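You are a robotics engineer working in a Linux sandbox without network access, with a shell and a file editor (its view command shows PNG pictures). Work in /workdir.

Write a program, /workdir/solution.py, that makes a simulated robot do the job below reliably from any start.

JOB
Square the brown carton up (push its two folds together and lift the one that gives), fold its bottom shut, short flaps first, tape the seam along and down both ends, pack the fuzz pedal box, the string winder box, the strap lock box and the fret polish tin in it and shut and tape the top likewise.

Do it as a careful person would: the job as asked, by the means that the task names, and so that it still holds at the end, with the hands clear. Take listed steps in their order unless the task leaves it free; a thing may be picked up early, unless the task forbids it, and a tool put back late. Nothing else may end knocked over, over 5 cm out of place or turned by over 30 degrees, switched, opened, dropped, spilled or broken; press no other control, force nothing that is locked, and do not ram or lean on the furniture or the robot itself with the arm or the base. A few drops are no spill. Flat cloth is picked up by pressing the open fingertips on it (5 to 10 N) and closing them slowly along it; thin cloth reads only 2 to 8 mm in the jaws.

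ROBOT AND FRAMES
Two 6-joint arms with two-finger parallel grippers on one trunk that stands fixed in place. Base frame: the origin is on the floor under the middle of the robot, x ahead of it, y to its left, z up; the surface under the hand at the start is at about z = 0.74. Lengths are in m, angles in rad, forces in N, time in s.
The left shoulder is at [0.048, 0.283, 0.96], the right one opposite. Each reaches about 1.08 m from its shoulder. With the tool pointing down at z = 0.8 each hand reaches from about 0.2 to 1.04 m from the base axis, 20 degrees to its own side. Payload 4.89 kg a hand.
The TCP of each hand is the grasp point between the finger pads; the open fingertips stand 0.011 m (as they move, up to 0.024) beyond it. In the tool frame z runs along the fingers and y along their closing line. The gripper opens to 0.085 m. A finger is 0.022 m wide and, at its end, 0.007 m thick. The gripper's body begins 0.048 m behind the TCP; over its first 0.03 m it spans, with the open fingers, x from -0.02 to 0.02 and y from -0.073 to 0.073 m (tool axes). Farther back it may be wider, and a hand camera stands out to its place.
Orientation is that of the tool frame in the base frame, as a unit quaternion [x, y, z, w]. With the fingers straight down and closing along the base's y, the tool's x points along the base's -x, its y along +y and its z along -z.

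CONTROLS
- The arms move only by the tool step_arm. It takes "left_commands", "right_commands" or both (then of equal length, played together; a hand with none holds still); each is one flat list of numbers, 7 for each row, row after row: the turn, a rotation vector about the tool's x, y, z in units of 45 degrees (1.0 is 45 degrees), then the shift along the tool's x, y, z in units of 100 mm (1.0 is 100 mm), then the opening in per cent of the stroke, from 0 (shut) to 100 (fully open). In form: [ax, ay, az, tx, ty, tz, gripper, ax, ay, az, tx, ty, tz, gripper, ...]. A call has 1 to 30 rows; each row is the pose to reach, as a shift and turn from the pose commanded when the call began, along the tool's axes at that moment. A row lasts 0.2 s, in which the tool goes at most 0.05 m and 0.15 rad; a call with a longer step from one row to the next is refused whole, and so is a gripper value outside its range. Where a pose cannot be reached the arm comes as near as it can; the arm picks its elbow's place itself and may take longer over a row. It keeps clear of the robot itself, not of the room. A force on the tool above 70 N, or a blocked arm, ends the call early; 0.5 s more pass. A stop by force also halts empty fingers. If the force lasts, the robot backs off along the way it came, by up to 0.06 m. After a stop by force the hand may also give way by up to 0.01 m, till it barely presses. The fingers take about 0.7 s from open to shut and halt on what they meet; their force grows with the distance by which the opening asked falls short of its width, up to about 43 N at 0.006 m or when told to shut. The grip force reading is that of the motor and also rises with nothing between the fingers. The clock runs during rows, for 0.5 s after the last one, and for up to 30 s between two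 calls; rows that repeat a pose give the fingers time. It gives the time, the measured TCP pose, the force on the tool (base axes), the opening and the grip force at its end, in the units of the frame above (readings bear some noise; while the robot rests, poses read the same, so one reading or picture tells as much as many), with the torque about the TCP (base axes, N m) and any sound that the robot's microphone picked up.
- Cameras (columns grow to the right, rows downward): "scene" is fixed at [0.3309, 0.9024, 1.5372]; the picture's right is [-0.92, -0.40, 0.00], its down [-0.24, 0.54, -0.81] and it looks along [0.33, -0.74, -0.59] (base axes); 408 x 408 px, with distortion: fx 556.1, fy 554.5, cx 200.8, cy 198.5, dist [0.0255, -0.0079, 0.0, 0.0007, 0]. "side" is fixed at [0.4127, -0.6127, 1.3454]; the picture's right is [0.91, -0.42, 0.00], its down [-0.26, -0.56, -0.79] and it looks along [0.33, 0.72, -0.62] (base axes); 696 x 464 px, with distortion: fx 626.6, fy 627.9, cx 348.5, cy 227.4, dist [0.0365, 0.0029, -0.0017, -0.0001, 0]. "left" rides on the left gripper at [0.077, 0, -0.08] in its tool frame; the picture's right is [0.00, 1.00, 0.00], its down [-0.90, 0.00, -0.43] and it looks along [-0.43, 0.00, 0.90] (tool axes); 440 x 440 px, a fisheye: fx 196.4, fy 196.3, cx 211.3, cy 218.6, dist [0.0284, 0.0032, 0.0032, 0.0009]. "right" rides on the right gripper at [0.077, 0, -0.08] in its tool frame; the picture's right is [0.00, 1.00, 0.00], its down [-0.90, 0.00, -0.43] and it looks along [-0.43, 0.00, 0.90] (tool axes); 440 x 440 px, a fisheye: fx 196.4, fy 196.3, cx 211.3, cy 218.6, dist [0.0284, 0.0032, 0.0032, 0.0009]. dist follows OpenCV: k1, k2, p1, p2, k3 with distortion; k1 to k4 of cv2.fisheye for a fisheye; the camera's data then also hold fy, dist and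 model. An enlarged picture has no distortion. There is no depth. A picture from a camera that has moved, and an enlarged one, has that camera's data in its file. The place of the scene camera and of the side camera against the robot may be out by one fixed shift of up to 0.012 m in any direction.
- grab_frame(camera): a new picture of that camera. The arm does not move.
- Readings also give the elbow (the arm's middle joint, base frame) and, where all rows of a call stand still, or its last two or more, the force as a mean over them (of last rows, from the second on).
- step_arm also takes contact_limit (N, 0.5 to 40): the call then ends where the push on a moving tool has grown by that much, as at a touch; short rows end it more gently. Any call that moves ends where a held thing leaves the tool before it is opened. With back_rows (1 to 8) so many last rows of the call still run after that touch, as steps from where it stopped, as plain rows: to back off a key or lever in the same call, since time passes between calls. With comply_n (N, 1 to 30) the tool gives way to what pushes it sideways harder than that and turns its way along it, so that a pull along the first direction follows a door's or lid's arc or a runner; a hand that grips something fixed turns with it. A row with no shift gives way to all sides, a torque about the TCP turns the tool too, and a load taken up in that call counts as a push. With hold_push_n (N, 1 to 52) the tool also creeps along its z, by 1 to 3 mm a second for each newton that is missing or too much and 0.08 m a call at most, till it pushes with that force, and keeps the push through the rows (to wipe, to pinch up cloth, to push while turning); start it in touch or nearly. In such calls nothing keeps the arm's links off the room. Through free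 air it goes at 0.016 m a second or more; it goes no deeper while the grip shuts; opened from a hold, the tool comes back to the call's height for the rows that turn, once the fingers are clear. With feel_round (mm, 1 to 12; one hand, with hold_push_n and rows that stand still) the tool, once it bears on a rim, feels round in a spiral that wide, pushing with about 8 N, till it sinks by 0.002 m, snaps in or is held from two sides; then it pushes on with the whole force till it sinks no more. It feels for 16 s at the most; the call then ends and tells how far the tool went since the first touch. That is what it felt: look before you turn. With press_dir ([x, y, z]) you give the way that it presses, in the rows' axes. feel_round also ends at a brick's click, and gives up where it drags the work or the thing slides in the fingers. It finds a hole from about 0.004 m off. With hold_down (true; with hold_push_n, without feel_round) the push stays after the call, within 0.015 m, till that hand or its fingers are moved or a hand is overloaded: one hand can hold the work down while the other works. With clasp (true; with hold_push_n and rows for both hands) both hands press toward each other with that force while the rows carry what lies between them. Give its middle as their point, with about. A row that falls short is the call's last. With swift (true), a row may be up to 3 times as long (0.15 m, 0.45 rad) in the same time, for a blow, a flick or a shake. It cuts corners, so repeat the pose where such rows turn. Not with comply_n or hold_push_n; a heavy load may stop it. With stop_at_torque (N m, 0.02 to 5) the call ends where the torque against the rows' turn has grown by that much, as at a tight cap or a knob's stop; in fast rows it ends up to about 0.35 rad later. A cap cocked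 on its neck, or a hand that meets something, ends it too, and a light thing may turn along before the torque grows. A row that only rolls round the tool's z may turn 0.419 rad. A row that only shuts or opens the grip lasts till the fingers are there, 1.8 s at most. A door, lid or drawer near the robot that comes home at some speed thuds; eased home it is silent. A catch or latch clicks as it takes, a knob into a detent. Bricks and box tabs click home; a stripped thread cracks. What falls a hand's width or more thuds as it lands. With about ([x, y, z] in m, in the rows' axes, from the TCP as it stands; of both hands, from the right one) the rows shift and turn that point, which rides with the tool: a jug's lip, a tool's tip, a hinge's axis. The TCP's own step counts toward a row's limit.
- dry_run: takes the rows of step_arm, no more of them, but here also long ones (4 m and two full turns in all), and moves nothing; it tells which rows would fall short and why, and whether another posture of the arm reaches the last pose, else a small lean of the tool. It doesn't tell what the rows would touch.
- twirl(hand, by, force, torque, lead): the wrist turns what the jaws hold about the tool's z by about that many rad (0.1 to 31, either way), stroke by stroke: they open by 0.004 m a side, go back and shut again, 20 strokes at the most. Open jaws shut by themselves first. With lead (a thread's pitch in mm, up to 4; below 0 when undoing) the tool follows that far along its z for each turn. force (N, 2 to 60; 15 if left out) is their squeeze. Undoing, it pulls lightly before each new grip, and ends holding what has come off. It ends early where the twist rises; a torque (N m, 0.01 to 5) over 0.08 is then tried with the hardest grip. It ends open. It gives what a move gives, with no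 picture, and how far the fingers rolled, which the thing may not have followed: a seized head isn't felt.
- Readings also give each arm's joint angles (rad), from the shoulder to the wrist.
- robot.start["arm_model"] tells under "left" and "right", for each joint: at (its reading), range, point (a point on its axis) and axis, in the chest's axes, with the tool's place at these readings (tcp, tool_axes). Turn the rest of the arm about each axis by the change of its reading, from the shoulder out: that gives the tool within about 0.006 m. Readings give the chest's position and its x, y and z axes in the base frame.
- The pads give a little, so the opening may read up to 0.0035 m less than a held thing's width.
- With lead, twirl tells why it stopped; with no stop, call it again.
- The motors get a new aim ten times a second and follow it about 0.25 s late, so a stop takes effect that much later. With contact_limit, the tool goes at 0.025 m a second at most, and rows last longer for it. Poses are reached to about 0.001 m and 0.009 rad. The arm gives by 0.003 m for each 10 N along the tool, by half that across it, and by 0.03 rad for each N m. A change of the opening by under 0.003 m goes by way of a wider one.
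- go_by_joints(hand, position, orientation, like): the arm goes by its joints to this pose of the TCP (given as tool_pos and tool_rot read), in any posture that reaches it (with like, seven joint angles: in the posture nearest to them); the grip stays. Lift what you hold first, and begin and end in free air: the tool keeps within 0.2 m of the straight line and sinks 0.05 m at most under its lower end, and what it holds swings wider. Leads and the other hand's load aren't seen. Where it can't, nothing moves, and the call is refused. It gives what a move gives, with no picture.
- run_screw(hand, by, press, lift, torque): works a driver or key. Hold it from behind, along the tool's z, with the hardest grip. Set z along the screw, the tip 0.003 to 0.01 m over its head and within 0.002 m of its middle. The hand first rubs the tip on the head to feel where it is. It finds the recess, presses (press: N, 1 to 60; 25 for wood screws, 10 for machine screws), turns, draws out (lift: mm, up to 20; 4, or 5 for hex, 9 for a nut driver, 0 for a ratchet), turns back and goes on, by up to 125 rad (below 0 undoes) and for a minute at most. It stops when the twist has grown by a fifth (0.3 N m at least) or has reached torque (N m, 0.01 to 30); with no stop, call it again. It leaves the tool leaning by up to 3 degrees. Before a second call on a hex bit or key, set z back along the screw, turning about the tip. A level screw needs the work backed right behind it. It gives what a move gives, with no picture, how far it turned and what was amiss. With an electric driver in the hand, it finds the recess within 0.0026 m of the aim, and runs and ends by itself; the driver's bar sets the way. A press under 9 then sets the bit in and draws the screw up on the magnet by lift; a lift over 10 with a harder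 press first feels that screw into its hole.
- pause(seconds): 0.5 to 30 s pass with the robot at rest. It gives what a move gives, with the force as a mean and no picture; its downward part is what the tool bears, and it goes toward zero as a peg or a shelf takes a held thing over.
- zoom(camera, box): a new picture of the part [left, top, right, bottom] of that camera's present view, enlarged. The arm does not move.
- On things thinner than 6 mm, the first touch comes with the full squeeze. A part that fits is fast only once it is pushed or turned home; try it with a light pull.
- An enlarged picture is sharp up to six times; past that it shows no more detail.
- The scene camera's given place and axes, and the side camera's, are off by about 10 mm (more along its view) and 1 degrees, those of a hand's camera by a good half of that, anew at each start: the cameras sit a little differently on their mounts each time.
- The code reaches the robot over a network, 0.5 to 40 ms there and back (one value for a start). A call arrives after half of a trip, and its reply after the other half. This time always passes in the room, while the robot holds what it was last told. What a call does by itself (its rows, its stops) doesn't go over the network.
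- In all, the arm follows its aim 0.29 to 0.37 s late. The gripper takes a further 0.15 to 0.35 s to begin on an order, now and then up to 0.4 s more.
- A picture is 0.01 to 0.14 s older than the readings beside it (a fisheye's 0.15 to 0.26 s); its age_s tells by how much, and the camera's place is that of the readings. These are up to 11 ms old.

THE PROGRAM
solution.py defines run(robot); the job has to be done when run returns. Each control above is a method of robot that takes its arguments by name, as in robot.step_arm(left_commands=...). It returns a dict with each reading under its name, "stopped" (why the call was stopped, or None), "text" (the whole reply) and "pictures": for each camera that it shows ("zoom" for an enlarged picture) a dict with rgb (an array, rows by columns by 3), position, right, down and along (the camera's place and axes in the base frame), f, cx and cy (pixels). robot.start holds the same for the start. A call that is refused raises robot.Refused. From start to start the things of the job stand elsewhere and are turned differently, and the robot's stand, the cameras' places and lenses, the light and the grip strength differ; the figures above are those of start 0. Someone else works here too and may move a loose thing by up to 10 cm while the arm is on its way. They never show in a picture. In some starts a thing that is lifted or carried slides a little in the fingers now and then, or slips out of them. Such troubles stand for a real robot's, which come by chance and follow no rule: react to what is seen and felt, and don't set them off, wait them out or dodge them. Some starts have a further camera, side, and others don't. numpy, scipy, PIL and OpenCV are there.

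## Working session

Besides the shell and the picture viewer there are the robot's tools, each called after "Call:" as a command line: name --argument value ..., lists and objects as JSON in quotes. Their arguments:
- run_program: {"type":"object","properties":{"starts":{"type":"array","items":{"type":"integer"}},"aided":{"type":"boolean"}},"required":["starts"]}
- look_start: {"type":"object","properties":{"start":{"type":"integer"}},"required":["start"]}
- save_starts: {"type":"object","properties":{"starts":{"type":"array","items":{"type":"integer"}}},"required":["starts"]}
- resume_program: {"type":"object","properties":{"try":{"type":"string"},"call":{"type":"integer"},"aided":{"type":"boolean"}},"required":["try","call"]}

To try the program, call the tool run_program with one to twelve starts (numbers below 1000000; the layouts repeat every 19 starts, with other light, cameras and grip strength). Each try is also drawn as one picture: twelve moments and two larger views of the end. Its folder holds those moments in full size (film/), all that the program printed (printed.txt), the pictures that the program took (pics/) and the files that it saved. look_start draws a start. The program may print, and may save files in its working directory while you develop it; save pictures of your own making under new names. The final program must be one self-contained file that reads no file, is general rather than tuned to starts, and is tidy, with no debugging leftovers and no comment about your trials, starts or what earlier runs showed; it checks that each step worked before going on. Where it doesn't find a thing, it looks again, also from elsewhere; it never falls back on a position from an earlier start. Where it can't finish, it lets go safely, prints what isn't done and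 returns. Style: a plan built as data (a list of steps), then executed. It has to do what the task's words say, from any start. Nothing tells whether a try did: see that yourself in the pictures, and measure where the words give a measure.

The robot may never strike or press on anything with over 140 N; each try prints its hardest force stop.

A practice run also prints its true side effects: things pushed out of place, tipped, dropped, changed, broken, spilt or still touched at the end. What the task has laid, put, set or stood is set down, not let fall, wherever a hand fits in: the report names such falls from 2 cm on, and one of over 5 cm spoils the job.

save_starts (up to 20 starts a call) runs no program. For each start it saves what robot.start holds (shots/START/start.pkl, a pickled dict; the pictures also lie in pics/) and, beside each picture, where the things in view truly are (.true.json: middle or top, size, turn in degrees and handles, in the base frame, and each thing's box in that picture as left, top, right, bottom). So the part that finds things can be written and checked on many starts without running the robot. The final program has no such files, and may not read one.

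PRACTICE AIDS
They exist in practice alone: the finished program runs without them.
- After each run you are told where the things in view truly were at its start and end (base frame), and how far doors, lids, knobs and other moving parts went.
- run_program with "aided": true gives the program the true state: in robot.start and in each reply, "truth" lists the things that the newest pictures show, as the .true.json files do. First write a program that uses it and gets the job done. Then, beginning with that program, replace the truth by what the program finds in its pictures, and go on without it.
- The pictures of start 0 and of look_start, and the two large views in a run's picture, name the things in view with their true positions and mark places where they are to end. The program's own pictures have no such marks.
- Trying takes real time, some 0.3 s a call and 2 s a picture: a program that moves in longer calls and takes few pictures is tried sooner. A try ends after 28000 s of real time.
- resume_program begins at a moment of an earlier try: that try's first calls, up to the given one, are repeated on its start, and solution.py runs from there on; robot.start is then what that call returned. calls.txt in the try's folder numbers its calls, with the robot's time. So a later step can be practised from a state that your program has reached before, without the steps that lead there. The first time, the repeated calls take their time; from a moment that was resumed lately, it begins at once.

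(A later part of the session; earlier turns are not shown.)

```bash
cd /workdir && sed -n '/== 9/,$p' runs/063_start390/log.txt | cut -c1-210; echo; sed -n '/== 2/,$p' runs/063_start394/log.txt | cut -c1-210; ls runs/063_start390/film runs/063_start394/film
```

```text
== 9 fold the long flaps of the bottom (346 s)
[90] fold_l:303 l(646,95,1135) F(-0.1,-0.1,-0.1) g51 r(684,-252,981) F(0.2,-0.4,-0.2) g85
[91] fold_l:304 r(684,-254,918) F(0.0,-0.0,3.5) g85
[92] ride:277 l(740,-139,1019) F(-0.5,-0.8,-0.6) g0
[93] ride:277 l(740,-139,1019) F(0.1,-0.2,-0.1) g0
[94] ride:279 l(739,-145,1005) F(0.8,0.3,0.8) g0
    >> touch
[95] ride:280 l(719,-186,943) F(-2.1,-1.7,6.6) g0
[96] fold_l:307 l(719,-186,939) F(-3.6,-1.1,10.3) g0
[97] fold_l:308 r(683,-253,1028) F(0.0,-0.9,0.2) g85
[98] ride:277 r(642,-321,1007) F(-0.1,-0.3,0.1) g0
[99] ride:280 r(690,-235,942) F(1.3,0.8,4.8) g0
[100] fold_l:312 l(718,-145,991) F(0.1,0.2,-0.2) g0 r(690,-275,999) F(0.2,-0.1,-0.6) g0
[101] inspec:68 l(678,-56,1126) F(0.1,0.2,-0.0) g0 r(678,-380,1132) F(0.1,0.1,-0.1) g0
[102] inspec:68 l(678,-56,1126) F(0.1,-0.2,0.3) g0 r(678,-380,1132) F(0.3,-0.2,0.0) g0
   SEEN 0.73 flaps 704,-217 y-28.3 s2.4 f(88,88,63,44)  err(-0.1,+0.3) y-0.1 s-0.0 true f(88,89,53,44) rms0.4 tilt90 
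      fold [60, 60]
== 10 take the tape gun for the bottom (398 s)
[105] find_g:324 l(650,93,1132) F(-0.1,0.2,0.0) g0 r(728,-558,990) F(0.2,-0.2,-0.2) g0
      spot 0.92 0 (0.92,0.41)
   SEEN gun (665,-549) y5 err(-1.5,-1.2) +0.4
[107] lift_g:338 r(646,-552,820) F(0.1,-0.2,0.3) g68
[108] lift_g:339 r(694,-547,771) F(-0.8,1.0,0.2) g68
[109] lift_g:340 r(694,-547,771) F(-0.0,0.1,0.4) g22
[111] lift_g:342 r(695,-546,832) F(0.1,0.1,-4.2) g22
== 11 tape the bottom (418 s)
[112] tape:451 l(651,-187,1011) F(0.2,-0.1,-0.1) g58
[113] tape:452 l(649,-187,939) F(1.5,-0.9,7.9) g59
[114] tape:453 l(649,-187,934) F(1.2,-0.5,20.5) g62
[115] carry_:394 r(721,-407,1003) F(-1.6,-0.1,-3.8) g22
[116] carry_:395 r(751,-392,1071) F(0.4,0.1,-4.4) g22
      sag 2.8 true handle(4,-0,1) sag 2.4
[118] tape:456 r(805,-272,1070) F(0.3,0.4,-4.2) g22
[119] tape:457 r(790,-266,1071) F(-0.7,-0.3,-4.2) g22
    >> touch
      settle (-2.4,-0.0,-0.0)
[120] roll:432 r(785,-264,1071) F(5.1,-2.7,-2.8) g22
      roller (115.9,-0.8,-49.8)
[121] roll:432 r(779,-260,1107) F(3.4,-2.2,-4.5) g22
    >> heard: rip
      roller (114.2,-0.9,-13.3)
[122] tape:464 r(755,-247,1131) F(5.5,-2.5,-1.4) g23
    >> heard: rip, rip
[123] roll:432 r(754,-246,1128) F(5.7,-2.5,0.6) g23
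      roller (100.8,-0.0,10.4)
[124] roll:432 r(761,-250,1126) F(6.9,-2.6,-0.2) g31
      roller (62.7,0.1,4.5)
[125] roll:432 r(733,-234,1121) F(3.7,-2.0,2.5) g37
      roller (10.5,-1.3,1.1)
      settle (-0.0,-0.0,-10.9)
[126] tape:472 l(643,-187,941) F(0.3,1.0,-0.5) g58
    >> heard: snap
    >> stopped in row 4 (left hand): the held thing left the tool; the commanded pose is now the measured one
[127] tape:472 l(640,-187,970) F(0.1,0.0,0.7) g58
    >> heard: thud
[128] tape:472 l(640,-187,970) F(-0.1,0.2,0.2) g58
[129] tape:473 l(734,-156,951) F(-0.1,-0.1,0.0) g0
[130] tape:474 l(734,-157,938) F(0.3,-0.4,0.4) g0
[131] tape:475 l(734,-157,860) F(0.1,0.0,-0.0) g0
!! tape the bottom: the left hand found nothing firm to press on
[132] let_go:82 r(731,-233,1198) F(0.1,0.0,-3.5) g22
[133] carry_:394 r(620,-454,880) F(-0.1,0.1,-3.9) g22
[134] carry_:394 r(602,-545,812) F(0.4,-0.9,-4.3) g22
[135] carry_:395 r(693,-545,802) F(0.7,-0.0,-4.4) g22
[136] put_gu:400 r(695,-546,768) F(-0.2,-0.3,-1.7) g22
    >> touch
[137] put_gu:401 r(695,-545,768) F(-0.2,-0.0,-0.2) g60
[138] put_gu:403 r(643,-550,814) F(-0.2,0.1,0.0) g60
[139] let_go:91 l(741,-130,873) F(-0.8,0.2,-0.9) g0 r(614,-553,840) F(0.2,0.7,0.2) g60
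[140] let_go:93 l(679,-56,1040) F(0.0,0.2,-0.1) g0 r(682,-378,1132) F(-0.0,0.0,0.1) g60
[141] let_go:93 l(679,-56,1040) F(0.2,-0.2,0.2) g0 r(682,-378,1132) F(-0.1,0.1,0.2) g60
[142] inspec:68 l(680,-55,1134) F(0.0,0.2,-0.0) g0
   SEEN 0.00 flaps 1144,-217 y-28.3 s2.4 f(88,88,63,44)  err(+891.0,+7.2) y-175.6 s+0.0 true f(88,88,63,44) rms803.5 tilt9
[144] inspec:68 l(603,-93,1219) F(-0.2,0.1,0.1) g0
   SEEN 0.25 flaps 1170,-157 y-28.7 s2.1 f(88,88,63,44)  err(+829.8,+20.0) y-117.8 s+0.0 true f(88,88,63,44) rms803.5 tilt9
[146] inspec:68 l(711,4,1240) F(0.1,0.2,0.2) g0
   SEEN 0.05 flaps 971,-349 y-51.1 s-27.4 f(88,88,93,104)  err(+625.2,-171.1) y-136.8 s+0.0 true f(88,88,93,104) rms803.5 tilt9
!! Stopped at 'tape the bottom': the carton is not to be seen as it should be.
!! Not done: tape the bottom; have the tape gun back in its place after the bottom; tip the carton on its end; tip it on its bottom; find the things to pack; slide the carton toward them; pack the fuzz pedal bo
[148] let_go:91 l(706,18,1276) F(-0.3,-0.2,-0.7) g0 r(671,-394,1167) F(0.2,-0.6,0.2) g60
[149] let_go:93 l(679,-58,1135) F(0.2,-0.1,-0.0) g0 r(678,-379,1134) F(-0.0,0.0,-0.2) g60
== end (646 s)

== 2 slide the flat carton into the clear (84 s)
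[23] draw_c:144 l(854,-71,792) F(0.2,-0.0,-0.2) g0 r(812,-277,792) F(0.2,0.0,-0.4) g0
[24] draw_c:146 l(856,-70,774) F(0.0,0.7,1.4) g0
    >> touch
[25] draw_c:148 l(856,-70,774) F(-1.7,-2.1,4.5) g0
[26] draw_c:146 r(812,-277,776) F(0.4,-0.7,1.0) g0
    >> touch
[27] draw_c:148 r(812,-277,776) F(1.1,1.7,4.6) g0
[28] draw_c:149 l(770,-86,775) F(0.9,-0.1,1.9) g0 r(774,-297,776) F(1.4,1.5,5.6) g0
[29] inspec:68 l(749,-46,908) F(-0.1,0.0,0.1) g0 r(750,-369,905) F(0.0,0.1,0.0) g0
   SEEN 0.94 side 777,-136 y-0.9 s87.8 f(0,0,0,0)  err(-0.5,+0.4) y-0.1 s+0.0 true f(-0,0,0,0) rms0.6 tilt0 l
== 3 push its folds together and lift the one that gives (118 s)
[32] go_to_:163 l(780,-13,813) F(0.2,0.0,0.2) g34 r(771,-402,820) F(0.1,-0.0,0.1) g26
[33] go_to_:164 l(778,-15,765) F(0.1,0.1,0.2) g34 r(774,-401,769) F(0.4,0.3,0.0) g26
[34] part_l:171 l(779,-22,764) F(2.1,7.9,1.2) g34 r(774,-372,836) F(0.0,-8.8,2.1) g26
[35] part_l:171 l(779,-22,764) F(2.1,8.0,0.9) g34 r(774,-372,836) F(0.1,-8.9,2.8) g26
[36] part_l:174 l(778,-14,765) F(0.6,-0.5,0.4) g34 r(773,-401,801) F(0.2,-0.2,-0.1) g26
[37] inspec:68 l(750,-43,938) F(-0.1,0.0,0.0) g34 r(751,-364,938) F(-0.2,0.0,0.0) g26
   SEEN 0.89 side 777,-137 y-0.9 s75.1 f(0,0,0,0)  err(-0.6,+0.5) y-0.1 s-0.1 true f(-0,0,0,0) rms0.6 tilt0 l
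== 4 square the carton up (165 s)
[40] go_to_:163 l(779,-7,815) F(0.1,-0.0,0.2) g34 r(772,-396,847) F(-0.2,0.1,-0.3) g26
[41] go_to_:164 l(779,-7,766) F(0.3,-0.2,0.8) g34 r(773,-396,797) F(-0.2,0.1,-0.0) g26
[42] raise_:188 l(780,-33,768) F(0.1,9.1,5.7) g34 r(775,-272,902) F(-0.1,-3.5,9.2) g26
[43] raise_:188 l(780,-32,766) F(-0.7,13.6,-0.2) g34 r(775,-246,898) F(-0.8,-13.2,8.7) g26
[44] raise_:193 l(719,188,937) F(-0.2,0.7,0.3) g34
[45] raise_:198 r(775,-162,859) F(0.0,0.1,0.2) g26
[46] raise_:198 r(775,-162,859) F(-0.1,-0.1,-0.1) g26
      [140.2, 39.8, 39.8]
[47] raise_:200 r(774,-303,908) F(0.4,0.2,-0.4) g26
[48] inspec:68 l(753,2,1040) F(-0.1,0.2,0.0) g34 r(750,-320,1041) F(-0.2,0.4,0.3) g26
[49] inspec:68 l(753,2,1040) F(-0.1,-0.2,-0.1) g34 r(750,-320,1041) F(-0.2,0.1,0.0) g26
   SEEN 0.87 side 779,-81 y-1.2 s49.4 f(0,0,0,0)  err(-0.3,+1.0) y-0.1 s-0.7 true f(-0,0,0,0) rms0.6 tilt0 l
[52] inspec:68 l(676,-34,1126) F(-0.2,0.2,0.2) g34 r(677,-280,1126) F(-0.1,0.1,0.1) g26
   SEEN 0.90 side 779,-81 y-1.2 s49.4 f(0,0,0,0)  err(-0.2,+0.3) y-0.1 s-0.7 true f(-0,0,0,0) rms0.6 tilt0 l
[55] go_to_:161 l(780,6,822) F(-0.0,0.0,-0.2) g38
[56] go_to_:162 l(781,29,805) F(-0.1,0.2,0.6) g38
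[57] go_to_:162 l(780,6,822) F(0.4,-0.5,-0.6) g38
[58] go_to_:163 l(782,47,814) F(0.2,0.1,-0.1) g34 r(776,-308,907) F(0.0,-0.2,0.2) g26
[59] go_to_:164 l(781,48,766) F(-0.1,0.1,0.3) g34 r(773,-308,860) F(0.1,0.2,-0.4) g26
[60] raise_:188 l(779,10,767) F(1.1,2.0,4.6) g34 r(774,-195,895) F(-0.2,0.1,0.3) g26
[61] raise_:193 l(722,258,992) F(-0.0,0.2,0.1) g34
[62] raise_:198 r(776,-114,858) F(0.2,-0.2,-0.1) g26
[63] raise_:198 r(776,-114,858) F(-0.1,0.0,0.1) g26
      [30.1, 149.9, 30.1]
[64] raise_:200 r(773,-255,909) F(-0.1,-0.2,-0.5) g26
[65] inspec:68 l(752,49,1041) F(-0.1,-0.2,0.0) g34 r(752,-273,1042) F(0.0,0.0,0.0) g26
[66] inspec:68 l(752,49,1041) F(0.1,-0.1,-0.1) g34 r(752,-273,1041) F(0.2,0.3,0.2) g26
   SEEN 0.93 side 779,-103 y-1.0 s59.6 f(0,0,0,0)  err(-0.1,+0.6) y-0.2 s-0.0 true f(-0,0,0,0) rms0.6 tilt0 l
[69] inspec:68 l(679,14,1125) F(-0.3,-0.0,0.0) g34 r(679,-235,1127) F(-0.0,-0.0,0.0) g26
   SEEN 0.91 side 779,-103 y-0.9 s60.0 f(0,0,0,0)  err(-0.1,+0.5) y-0.0 s+0.4 true f(-0,0,0,0) rms0.6 tilt0 l
[72] go_to_:161 l(781,-14,821) F(-0.0,-0.0,-0.4) g38
[73] go_to_:162 l(780,7,807) F(-0.3,0.8,-0.2) g38
[74] go_to_:162 l(779,-17,823) F(-0.6,0.0,-0.3) g38
[75] go_to_:163 l(781,26,816) F(0.1,0.0,-0.1) g34 r(775,-349,884) F(-0.1,-0.2,0.0) g26
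[76] go_to_:164 l(779,26,765) F(0.3,0.1,0.5) g34 r(774,-346,834) F(-0.3,-0.1,-0.4) g26
[77] raise_:188 l(780,-7,766) F(-0.8,15.1,1.0) g34 r(776,-221,897) F(-1.1,-14.6,8.5) g26
[78] raise_:193 l(721,226,970) F(-0.3,0.1,0.5) g34
[79] raise_:198 r(777,-132,855) F(-0.2,-2.0,1.8) g26
[80] raise_:198 r(777,-132,855) F(-0.1,-1.6,1.7) g26
      [38.6, 141.4, 38.6]
[81] raise_:200 r(774,-274,907) F(0.4,-0.8,-0.3) g26
[82] inspec:68 l(754,30,1042) F(0.0,-0.1,0.1) g34 r(753,-294,1040) F(0.1,0.3,0.2) g26
[83] inspec:68 l(754,30,1042) F(-0.0,0.1,0.2) g34 r(753,-294,1040) F(0.1,0.0,-0.1) g26
   SEEN 0.90 side 781,66 y-0.9 s51.4 f(0,0,0,0)  err(-0.8,-0.2) y+0.2 s+0.2 true f(-0,0,0,0) rms0.5 tilt0 l
[86] inspec:68 l(677,-9,1125) F(-0.1,0.1,0.2) g34 r(677,-256,1125) F(0.0,0.0,-0.0) g26
   SEEN 0.28 side 781,-80 y0.4 s-86.4 f(0,0,0,0)  err(+0.5,-43.5) y-0.0 s-38.7 true f(-0,0,0,0) rms43.0 tilt0 
[89] inspec:68 l(786,86,1149) F(0.0,0.0,-0.1) g34 r(784,-354,1147) F(-0.1,-0.1,0.1) g26
   SEEN 0.23 side 785,12 y-3.2 s-15.9 f(0,0,0,0)  err(+2.7,-54.2) y-2.1 s-67.1 true f(-0,0,0,0) rms0.5 tilt0 l
!! Stopped at 'square the carton up': the carton is not to be seen as it should be.
!! Not done: square the carton up; stand it bottom up; turn the carton for taping its bottom; fold the far short flap of the bottom; fold the near short flap of the bottom; fold the long flaps of the bottom; ta
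[92] let_go:91 l(780,102,1184) F(0.2,0.2,-0.1) g34 r(779,-370,1183) F(1.8,-0.1,-0.2) g26
[93] let_go:93 l(749,28,1040) F(0.1,-0.1,-0.1) g34 r(755,-296,1041) F(0.3,0.3,-0.0) g26
== end (401 s)
runs/063_start390/film:
00_0s.png
01_31s.png
02_66s.png
03_89s.png
04_112s.png
05_143s.png
06_173s.png
07_224s.png
08_270s.png
09_321s.png
10_405s.png
11_471s.png

runs/063_start394/film:
00_0s.png
01_33s.png
02_53s.png
03_76s.png
04_98s.png
05_114s.png
06_138s.png
07_160s.png
08_198s.png
09_233s.png
10_268s.png
11_317s.png
```

```bash
cd /workdir; wc -l src/*; ls runs | tail -30; sed -n 1,330p src/d_job.py
```

```text
  302 src/a_base.py
  196 src/b_model.py
  355 src/c_eyes.py
  719 src/d_job.py
 1572 total
055_start48
055_start51
055_start52
057_start190
057_start191
057_start192
057_start195
057_start199
057_start202
057_start205
057_start206
057_start207
057_start208
057_start38
058_start191
058_start202
059_start191
060_start191
061_start191
062_start191
063_start381
063_start383
063_start384
063_start386
063_start387
063_start390
063_start392
063_start393
063_start394
063_start397
# ---------------------------------------------------------------- the job

# From where a camera looks at the carton or at a thing on the bench: first, and if it must look again.
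LOOKOUTS = ((-0.12, 0.19, 0.25), (-0.20, 0.14, 0.33), (-0.08, 0.25, 0.37))
OVERLOOKS = ((-0.10, 0.03, 0.26), (-0.20, 0.05, 0.32), (-0.08, 0.15, 0.38))
OVERBEND = 134          # degrees from flat, for walls that spring back to square


class Job:
    """The steps, each with a check that tells whether it worked."""

    def __init__(self, robot):
        self.arms = Arms(robot)
        self.eyes = Eyes(self.arms)
        self.attempt = 0
        self.edge = None            # x of the bench's near edge
        self.lane = None            # y of the free strip between the gun and the things to pack
        self.carton = None          # as last seen, or as it should be by now
        self.earlier = None         # as it stood before a move that has not been checked yet
        self.goal = None            # (x, y, yaw) to which it is being slid
        self.views = []             # in which it was last seen
        self.calibrated = False
        self.gun = None             # where it was last seen
        self.gun_home = None        # where it lay when it was first taken
        self.grasp = GUN_GRASP      # the right hand's pose on the gun
        self.handle = None          # where that hand's camera saw the handle's end as it took hold
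        self.seam = None            # the top of the carton, as felt with the roller
        self.unrolled = False       # whether tape was heard to unroll on the far wall, which no camera sees
        self.items = {}             # by name, the things to pack as they were last seen on the bench
        self.packed = {}            # and as they lie in the carton, or should by now
        self.carried = None         # the pose in which the left hand can set down what it carries

    # ---- getting about

    def route(self, hand, goal):
        """Poses that lead to the goal over the top of the carton."""
        level = BENCH + max(0.13, self.carton.height() + 0.06)
        ends = (self.arms.aim[hand], goal)
        return [drawn_in(hand, raised(T, max(0, level - T[2, 3]))) for T in ends] + [goal]

    def go(self, left=None, right=None, grips=None):
        goals = {h: self.route(h, T) for h, T in zip(HANDS, (left, right)) if T is not None}
        self.arms.travel(**goals, grips=grips)

    def lookout(self, hand, offset=LOOKOUTS[0]):
        """Where a hand has the carton in its camera's view."""
        target = np.array([*self.carton.frame()[:2, 3], BENCH + self.carton.height() - 0.05])
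        return drawn_in(hand, self.eyes.facing(target, target + np.multiply(offset, [1, SIDE[hand], 1])))

    def aside(self, hand):
        """Where a hand waits while the other works on the carton."""
        return shift(-0.03, 0.15 * SIDE[hand], 0) @ self.lookout(hand)

    def bring_over(self, hand, point, offset):
        """Bring a camera over a point, and the other hand out of its way."""
        eye = point + np.multiply(offset, [1, SIDE[hand], 1])
        eye[2] = max(eye[2], BENCH + self.carton.height() + 0.13 * (abs(eye[1] - self.carton.y) < 0.22))
        self.go(**{h: drawn_in(h, self.eyes.facing(point, eye)) if h == hand else self.aside(h) for h in HANDS})

    def look_at(self, hand, point, offset, margin):
        self.bring_over(hand, point, offset)
        return self.eyes.picture(hand, [point], margin)

    def inspect(self, hands=HANDS):
        """Find the carton again, from elsewhere if need be."""
        guesses = [c for c in (self.carton, self.earlier) if c]
        for k, offset in enumerate(LOOKOUTS):
            self.go(**{h: self.lookout(h, offset) for h in hands})
            self.views = [self.eyes.picture(h, self.carton.solids(), 0.025 + 0.08 * k) for h in hands]
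            share, seen = max(self.eyes.carton(guess, self.views) for guess in guesses)
            if DEBUG: seen_carton(self, share, seen)
            near = min(np.hypot(seen.x - guess.x, seen.y - guess.y) for guess in guesses) < 0.2
            if share > 0.5 and near and min(view.shows(seen.solids()) for view in self.views) > 0.85:
                self.carton, self.earlier = seen, None
                return seen
        raise Lost("the carton is not to be seen as it should be")

    def let_go(self):
        """Set down what the hands hold and draw them back into the free."""
        arms = self.arms
        if self.holds_gun():
            arms.nudge("right", 0, 0, 0.08, speed=0.05)
            self.put_gun_back()
        elif "right" in arms.holding:
            arms.fingers("right", 30)
        if "left" in arms.holding:
            arms.nudge("left", 0, 0, max(0, BENCH + 0.2 - arms.aim["left"][2, 3]))
            self.go(left=raised(self.carried, 0.02))
            arms.touch("left", raised(self.carried, -0.005), 2)
            arms.fingers("left", min(100, (arms.gap("left") + 0.014) / STROKE))
        arms.move(**{h: drawn_in(h, backed(arms.aim[h], 0.04)) for h in HANDS}, speed=0.05)
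        if self.carton:
            self.go(**{h: self.lookout(h) for h in HANDS})

    # ---- finding the things

    def survey(self):
        arms, eyes, views = self.arms, self.eyes, []
        eye_x, eye_z, spread = ((0.55, 1.2, 0), (0.62, 1.16, 0.08), (0.45, 1.25, -0.05))[self.attempt]
        middles = {"left": np.array([0.78, 0.05 + spread, BENCH]), "right": np.array([0.78, -0.3 - spread, BENCH])}
        arms.travel(**{h: drawn_in(h, eyes.facing(p, [eye_x, 1.4 * p[1] + 0.1, eye_z])) for h, p in middles.items()})
        for hand, middle in middles.items():
            views.append(eyes.picture(hand, [middle], 0.36))
            eyes.balance(views[-1], [(x, y, BENCH) for x in np.arange(0.6, 0.9, 0.005) for y in np.arange(-0.5, 0.1, 0.005)])
        self.carton = eyes.flat_carton(views, (0.75, -0.2), 0.4) or self.carton
        gun = eyes.gun(views, (0.85, -0.45), 0.4)
        if gun is not None:
            self.gun, self.lane = gun, gun[1, 3] + 0.333
            self.edge = eyes.bench_edge(views[1], gun[1, 3] + 0.05) or self.edge
        if DEBUG: seen_bench(self)

    def has_seen_bench(self):
        return bool(self.carton and self.edge)

    def calibrate(self):
        """Learn how the hand cameras sit from several views of the flat carton."""
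        middle, views = self.carton.frame()[:3, 3], []
        self.go(**{h: self.lookout(h, LOOKOUTS[2]) for h in HANDS})
        for hand in HANDS:
            s = SIDE[hand]
            for offset, camera in (([-0.22, 0.05 * s, 0.24], 180), ([-0.03, 0.20 * s, 0.23], 75 * s),
                                   ([-0.12, -0.04 * s, 0.27], -100 * s)):
                self.go(**{hand: drawn_in(hand, self.eyes.facing(middle, middle + offset, camera))})
                views.append(self.eyes.picture(hand, self.carton.solids(), 0.1 if self.attempt else 0.025))
            self.go(**{hand: self.lookout(hand, LOOKOUTS[2])})
        flat = self.eyes.calibrate(self.carton, views)
        self.calibrated, self.carton = flat is not None, flat or self.carton
        if DEBUG: seen_carton(self, 1, self.carton, 'calibrate')

    def is_calibrated(self):
        return self.calibrated

    # ---- squaring up

    def draw_clear(self):
        """Slide the flat carton to where both hands have room at its folds."""
        self.goal = (self.edge + 0.07, self.lane, 0)
        arms, flat, goal = self.arms, self.carton.base(), on_bench(*self.goal)
        tips = {}
        for hand, y in zip(HANDS, (0.05, -0.16)):
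            toward = azimuth(shoulder(hand) - at(flat, [0, y, 0]))
            tips[hand] = easiest(hand, [[F @ place([0, y, 0.012], upright(180, lean, toward), [0, 0, tip(0)])
                                         for F in (flat, goal)] for lean in (0, 10, 20, 30)])
        self.go(**{h: raised(tips[h][0], 0.015) for h in HANDS}, grips=dict.fromkeys(HANDS, 0))
        for hand in HANDS:
            if not arms.touch(hand, raised(tips[hand][0], -0.014)):
                raise Trouble("the fingers did not meet the flat carton")
            arms.nudge(hand, 0, 0, -0.003, speed=0.02)
        arms.must(**{h: [blend(flat, goal, s) @ inv(flat) @ arms.aim[h] for s in (0.33, 0.67, 1)] for h in HANDS},
                  speed=0.05, rest=2)
        self.earlier, self.carton = self.carton, Carton("side", *self.goal, self.carton.skew)

    def is_in_place(self):
        c, (x, y, yaw) = self.inspect(), self.goal
        return np.hypot(c.x - x, c.y - y) < 0.02 and abs(c.yaw - yaw) < 7

    def go_to_folds(self, left, right):
        """Lower the hands beside the two folds. On a second go, first brush aside what may lie at the left one."""
        if self.attempt:
            sweep = [raised(fold_stop(self.carton.base(), 0, inside), z) for inside, z in ((.024, .06), (.024, .018), (-.035, .018))]
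            self.go(left=sweep[0], grips={"left": 45})
            self.arms.ease(left=sweep[1:] + sweep[:1])
        self.go(raised(left, 0.05), raised(right, 0.05), grips={"left": 40, "right": 30})
        self.arms.ease(left, right, rest=2)

    def part_layers(self):
        """Push the two folds together and lift the right one, which is the one that gives."""
        arms, flat, harder = self.arms, self.carton.base(), 0.0015 * self.attempt
        self.go_to_folds(fold_stop(flat, 8, -0.008), fold_lift(flat, 2, -0.01))
        arc = [(opened, push + harder) for opened, push in ((2, .005), (9.5, .005), (9.5, .008), (18, .006), (30, .003))]
        arms.must(left=[fold_stop(flat, 8, push) for _, push in arc], right=[fold_lift(flat, *a) for a in arc],
                  speed=0.015, rest=2)
        arc = ((38, 0.003), (45, 0.002), (35, -0.002), (25, -0.004), (15, -0.008), (15, -0.015))
        arms.must(left=[fold_stop(flat, 8, push) for push in (0.002, 0.002, 0, 0, 0, -0.008)],
                  right=[fold_lift(flat, *a) for a in arc], speed=0.035)
        self.carton = self.carton._replace(skew=75)

    def is_parted(self):
        return self.inspect().skew < 83

    def raise_walls(self):
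        """Push the right fold on till the walls stand, and bend them well past square, as they spring back."""
        arms, flat, rest = self.arms, self.carton.base(), 90 - self.carton.skew
        if rest < 70:
            self.go_to_folds(fold_stop(flat, 24, -0.01), fold_push(flat, rest, -0.012))
            room = np.clip(self.lane - 0.02 - self.carton.y, -0.03, 0)
            slid = {a: flat @ shift(0, room * ramp(a, rest + 15, rest + 55), 0) for a in np.linspace(rest, 97, 12)}
            arms.must(left=[fold_stop(F, 24, np.interp(a, [25, 70], [0.003, -0.002])) for a, F in slid.items()],
                      right=[fold_push(F, a, np.interp(a, [80, 97], [0.004, 0.008])) for a, F in slid.items()],
                      speed=0.04, rest=2)
            flat, rest = slid[97], 97
            clear = shift(0, 0.012, 0.004) @ arms.aim["left"]
            arms.travel(left=[clear, shift(0, 0.02, 0.06) @ clear, shift(0, 0.08, 0) @ self.aside("left")])
        else:
            self.go(shift(0, 0.08, 0) @ self.aside("left"), raised(fold_push(flat, rest, -0.012), 0.02), grips={"right": 30})
            arms.ease(right=fold_push(flat, rest, -0.012))
        self.carton = self.carton._replace(x=flat[0, 3], y=flat[1, 3], skew=0)
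        arms.must(right=[fold_push(flat, a, 0.008) for a in np.linspace(rest, OVERBEND + self.attempt, 10)], speed=0.04, rest=30)
        if DEBUG: note([t['now'] for t in arms.reply.get('truth', []) if 'wall' in t['name']])
        arms.must(right=[fold_push(flat, a, np.interp(a, [80, 130], [-0.01, 0])) for a in range(130, 70, -8)], speed=0.06)

    def is_square(self):
        return abs(self.inspect().skew) < 4 + 2 * self.attempt

    # ---- turning the carton

    def tip_over(self, stance):
        """Clasp the carton's sides and tip its near end up by a quarter turn."""
        arms, c = self.arms, self.carton
        start, after = c.frame(), (self.edge + 0.11, self.lane)
        half = (LENGTH if c.stance == "side" else WIDTH) / 2 + CARD
        grip = shift(start[:3, 3]) @ turn(Z, c.yaw) @ shift(-0.02 * (c.stance == "end"), 0, 0.02 * (c.stance == "side"))
        corners, carried = at(inv(start), np.vstack(c.solids())), {}
        for s in np.linspace(0, 1, 9):
            T = turn(Z, -c.yaw * s) @ turn(grip[:3, 1], 90 * s) @ shift(-start[:3, 3]) @ start
            x, y = start[:2, 3] * (1 - s) + np.array(after) * s
            carried[s] = shift(x, y, BENCH + 0.012 - at(T, corners)[:, 2].min()) @ T @ inv(start) @ grip

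        def hands(frames, squeeze):
            """The hands start steep, which keeps the forearms high, and lean out as they need more reach."""
            return {h: [F @ clasp(h, half, 30 + {"left": 22, "right": 14}[h] * s, squeeze) for s, F in frames] for h in HANDS}

        wide = hands([(0, grip)], -0.018)
        self.go(**{h: shift(0, 0.02 * SIDE[h], 0.05) @ wide[h][0] for h in HANDS}, grips=dict.fromkeys(HANDS, 60))
        arms.ease(**wide)
        arms.must(**hands([(0, grip)], 0.005), speed=0.03, rest=3)
        if min(SIDE[h] * arms.force(h)[1] for h in HANDS) < 4:
            raise Trouble("the hands did not get hold of the carton")
        self.earlier, self.carton = c, Carton(stance, *after, -90 * (stance == "flaps"))
        arms.must(**hands(carried.items(), 0.005), rate=0.3, rest=2)
        down = raised(carried[1], -0.014)
        arms.must(**hands([(1, down)], 0.005), speed=0.02, rest=2)
        arms.must(**{h: hands([(1, down)], -0.012)[h] + hands([(1, raised(down, 0.04))], -0.04)[h] for h in HANDS}, speed=0.05)

    def stands_on(self, stance):
        return self.inspect().stance == stance

    def slide_to(self, x, y, yaw):
        """Pinch the upright long flap on the right and slide the carton by it."""
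        arms, c = self.arms, self.carton
        self.goal, goal, options = (x, y, yaw), on_bench(x, y, yaw), []
        for camera, lean in product((-90, 90), (0, 15, 30)):
            pinch = inv(c.base()) @ c.crease("right") @ turn(Y, -c.right) @ place(
                [0, 0, FLAP - 0.012], upright(camera, lean, -90))
            options.append([blend(c.base(), goal, s) @ pinch for s in np.linspace(0, 1, 7)])
        way = easiest("right", options)
        self.go(self.aside("left"), raised(way[0], 0.05), grips={"right": 45})
        arms.ease(right=way[0])
        arms.take("right", CARD)
        self.earlier, self.carton = c, c._replace(x=x, y=y, yaw=yaw)
        arms.must(right=[raised(T, 0.002) for T in way] + way[-1:], speed=0.06, rate=0.4, rest=2)
        arms.fingers("right", 30)
        arms.nudge("right", 0, 0, 0.05)

    def set_for_taping(self):
        """Slide the carton to where both arms can follow its seam."""
        def room(goal):
            top = Carton(self.carton.stance, *goal).top()
            return min(0.012, slack("left", straddle(top, 45)), slack("left", beside_seam(top, 50)), *(
                slack("right", top @ gun_on(*station, 0) @ GUN_GRASP)
                for station in ((0.125, 0.05, 0, 13), (-0.11, -0.03, 180, 56), (-0.14, -0.056, 180, 45))))

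        goals = product((0, 0.025), (0.125, 0.135, 0.145), (-13, -18, -23))
        self.slide_to(*max(((self.edge + x, self.lane + y, yaw) for y, x, yaw in goals), key=room))

    def set_for_packing(self):
        room = min(item.pose[1, 3] - item.size[0] / 2 for item in self.items.values()) - WIDTH / 2 - 0.045
        self.slide_to(np.clip(0.67, self.edge + 0.05, self.edge + 0.1), np.clip(room, self.lane, self.lane + 0.08), 0)

    # ---- folding

    def ride(self, hand, name, end, attitudes, hold, by_edge=True):
        """Fold a flap in along its arc, taking it by its edge or else from well outside."""
        crease, first = self.carton.crease(name), min(getattr(self.carton, name), 2) if by_edge else -20
        ways = [[riding(crease, a, attitude(a), hold, by_edge) for a in np.linspace(first, end, 17)] for attitude in attitudes]
        above, *way = easiest(hand, [[backed(way[0], 0.02)] + way for way in ways])
        self.go(**{hand: above}, grips={hand: 0})
        if by_edge:
            self.arms.touch(hand, backed(way[0], -0.006))
        self.arms.must(**{hand: way}, speed=0.04, rest=2)

    def fold_short(self, name):
        """Fold a short flap in well past level, as it springs back; its sides set the carton square as they go in.

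        The fingers slide off its edge if they lean much across it, so for more reach they begin by leaning along it.
        """
        away = 180 * (name == "near")
        self.go(left=self.aside("left"))
        self.ride("right", name, 120, [lambda a, k=k, along=along: turn(Z, away) @ turn(X, along * ramp(a, 75, 35)) @ upright(180, k)
                                       for k, along in ((5, 0), (5, 12), (9, 17), (13, 22))], 0.05)
        self.carton = self.carton._replace(**{name: 61}, skew=0)
        self.arms.nudge("right", 0, 0, 0.08)

    def is_folded(self, name):
        fold = self.eyes.fold(self.inspect(), name, self.views)
        if DEBUG: note('fold', name, fold)
        return fold > 50

    def fold_long(self):
        """Keep the short flaps down with two spread fingers, and bring the long ones over them."""
        arms = self.arms
        spread = self.carton.top() @ place([0, -0.04, -0.004], upright(-90), [0, 0, tip(100)])
        self.go(self.aside("left"), raised(spread, 0.06), grips={"right": 100})
        arms.must(right=raised(spread, -0.003), speed=0.04, rest=2)
        self.ride("left", "left", 90, [lambda a, k=k: turn(X, -k) @ upright(0, np.interp(a, [0, 55], [20, 35]))
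                                       for k in (0, 10, 20, 30)], 0.04)
        arms.lean_on("left", 12)
        arms.nudge("right", 0, 0, 0.11)
        self.ride("right", "right", 90, [lambda a, k=k: turn(X, k) @ upright(0, np.interp(a, [0, 55], [20, 35]))
                                         for k in (0, 10, 20)], 0.055, by_edge=False)
        self.carton = self.carton._replace(near=88, far=88, left=52, right=44)
        arms.must(**{h: shift(0, 0.04 * SIDE[h], 0.06) @ arms.aim[h] for h in HANDS}, speed=0.05)

    def are_long_flaps_in(self):
        c = self.inspect()
        if DEBUG: note('fold', [self.eyes.fold(c, name, self.views) for name in HANDS])
        return all(self.eyes.fold(c, name, self.views) > 30 for name in HANDS)

    # ---- taping

    def find_gun(self):
        for k, offset in enumerate(OVERLOOKS):
            middle = at(self.gun, [0.07, 0, 0])
            view = self.look_at("right", middle, np.multiply(offset, [1, 0.5, 1.08]), 0.25 if k else 0.17)
            gun = self.eyes.gun([view], middle, 0.3)
            if DEBUG: seen_gun(self, gun)
            if gun is not None:
                self.gun = gun
                return gun
        raise Lost("the tape gun is not to be seen")
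```

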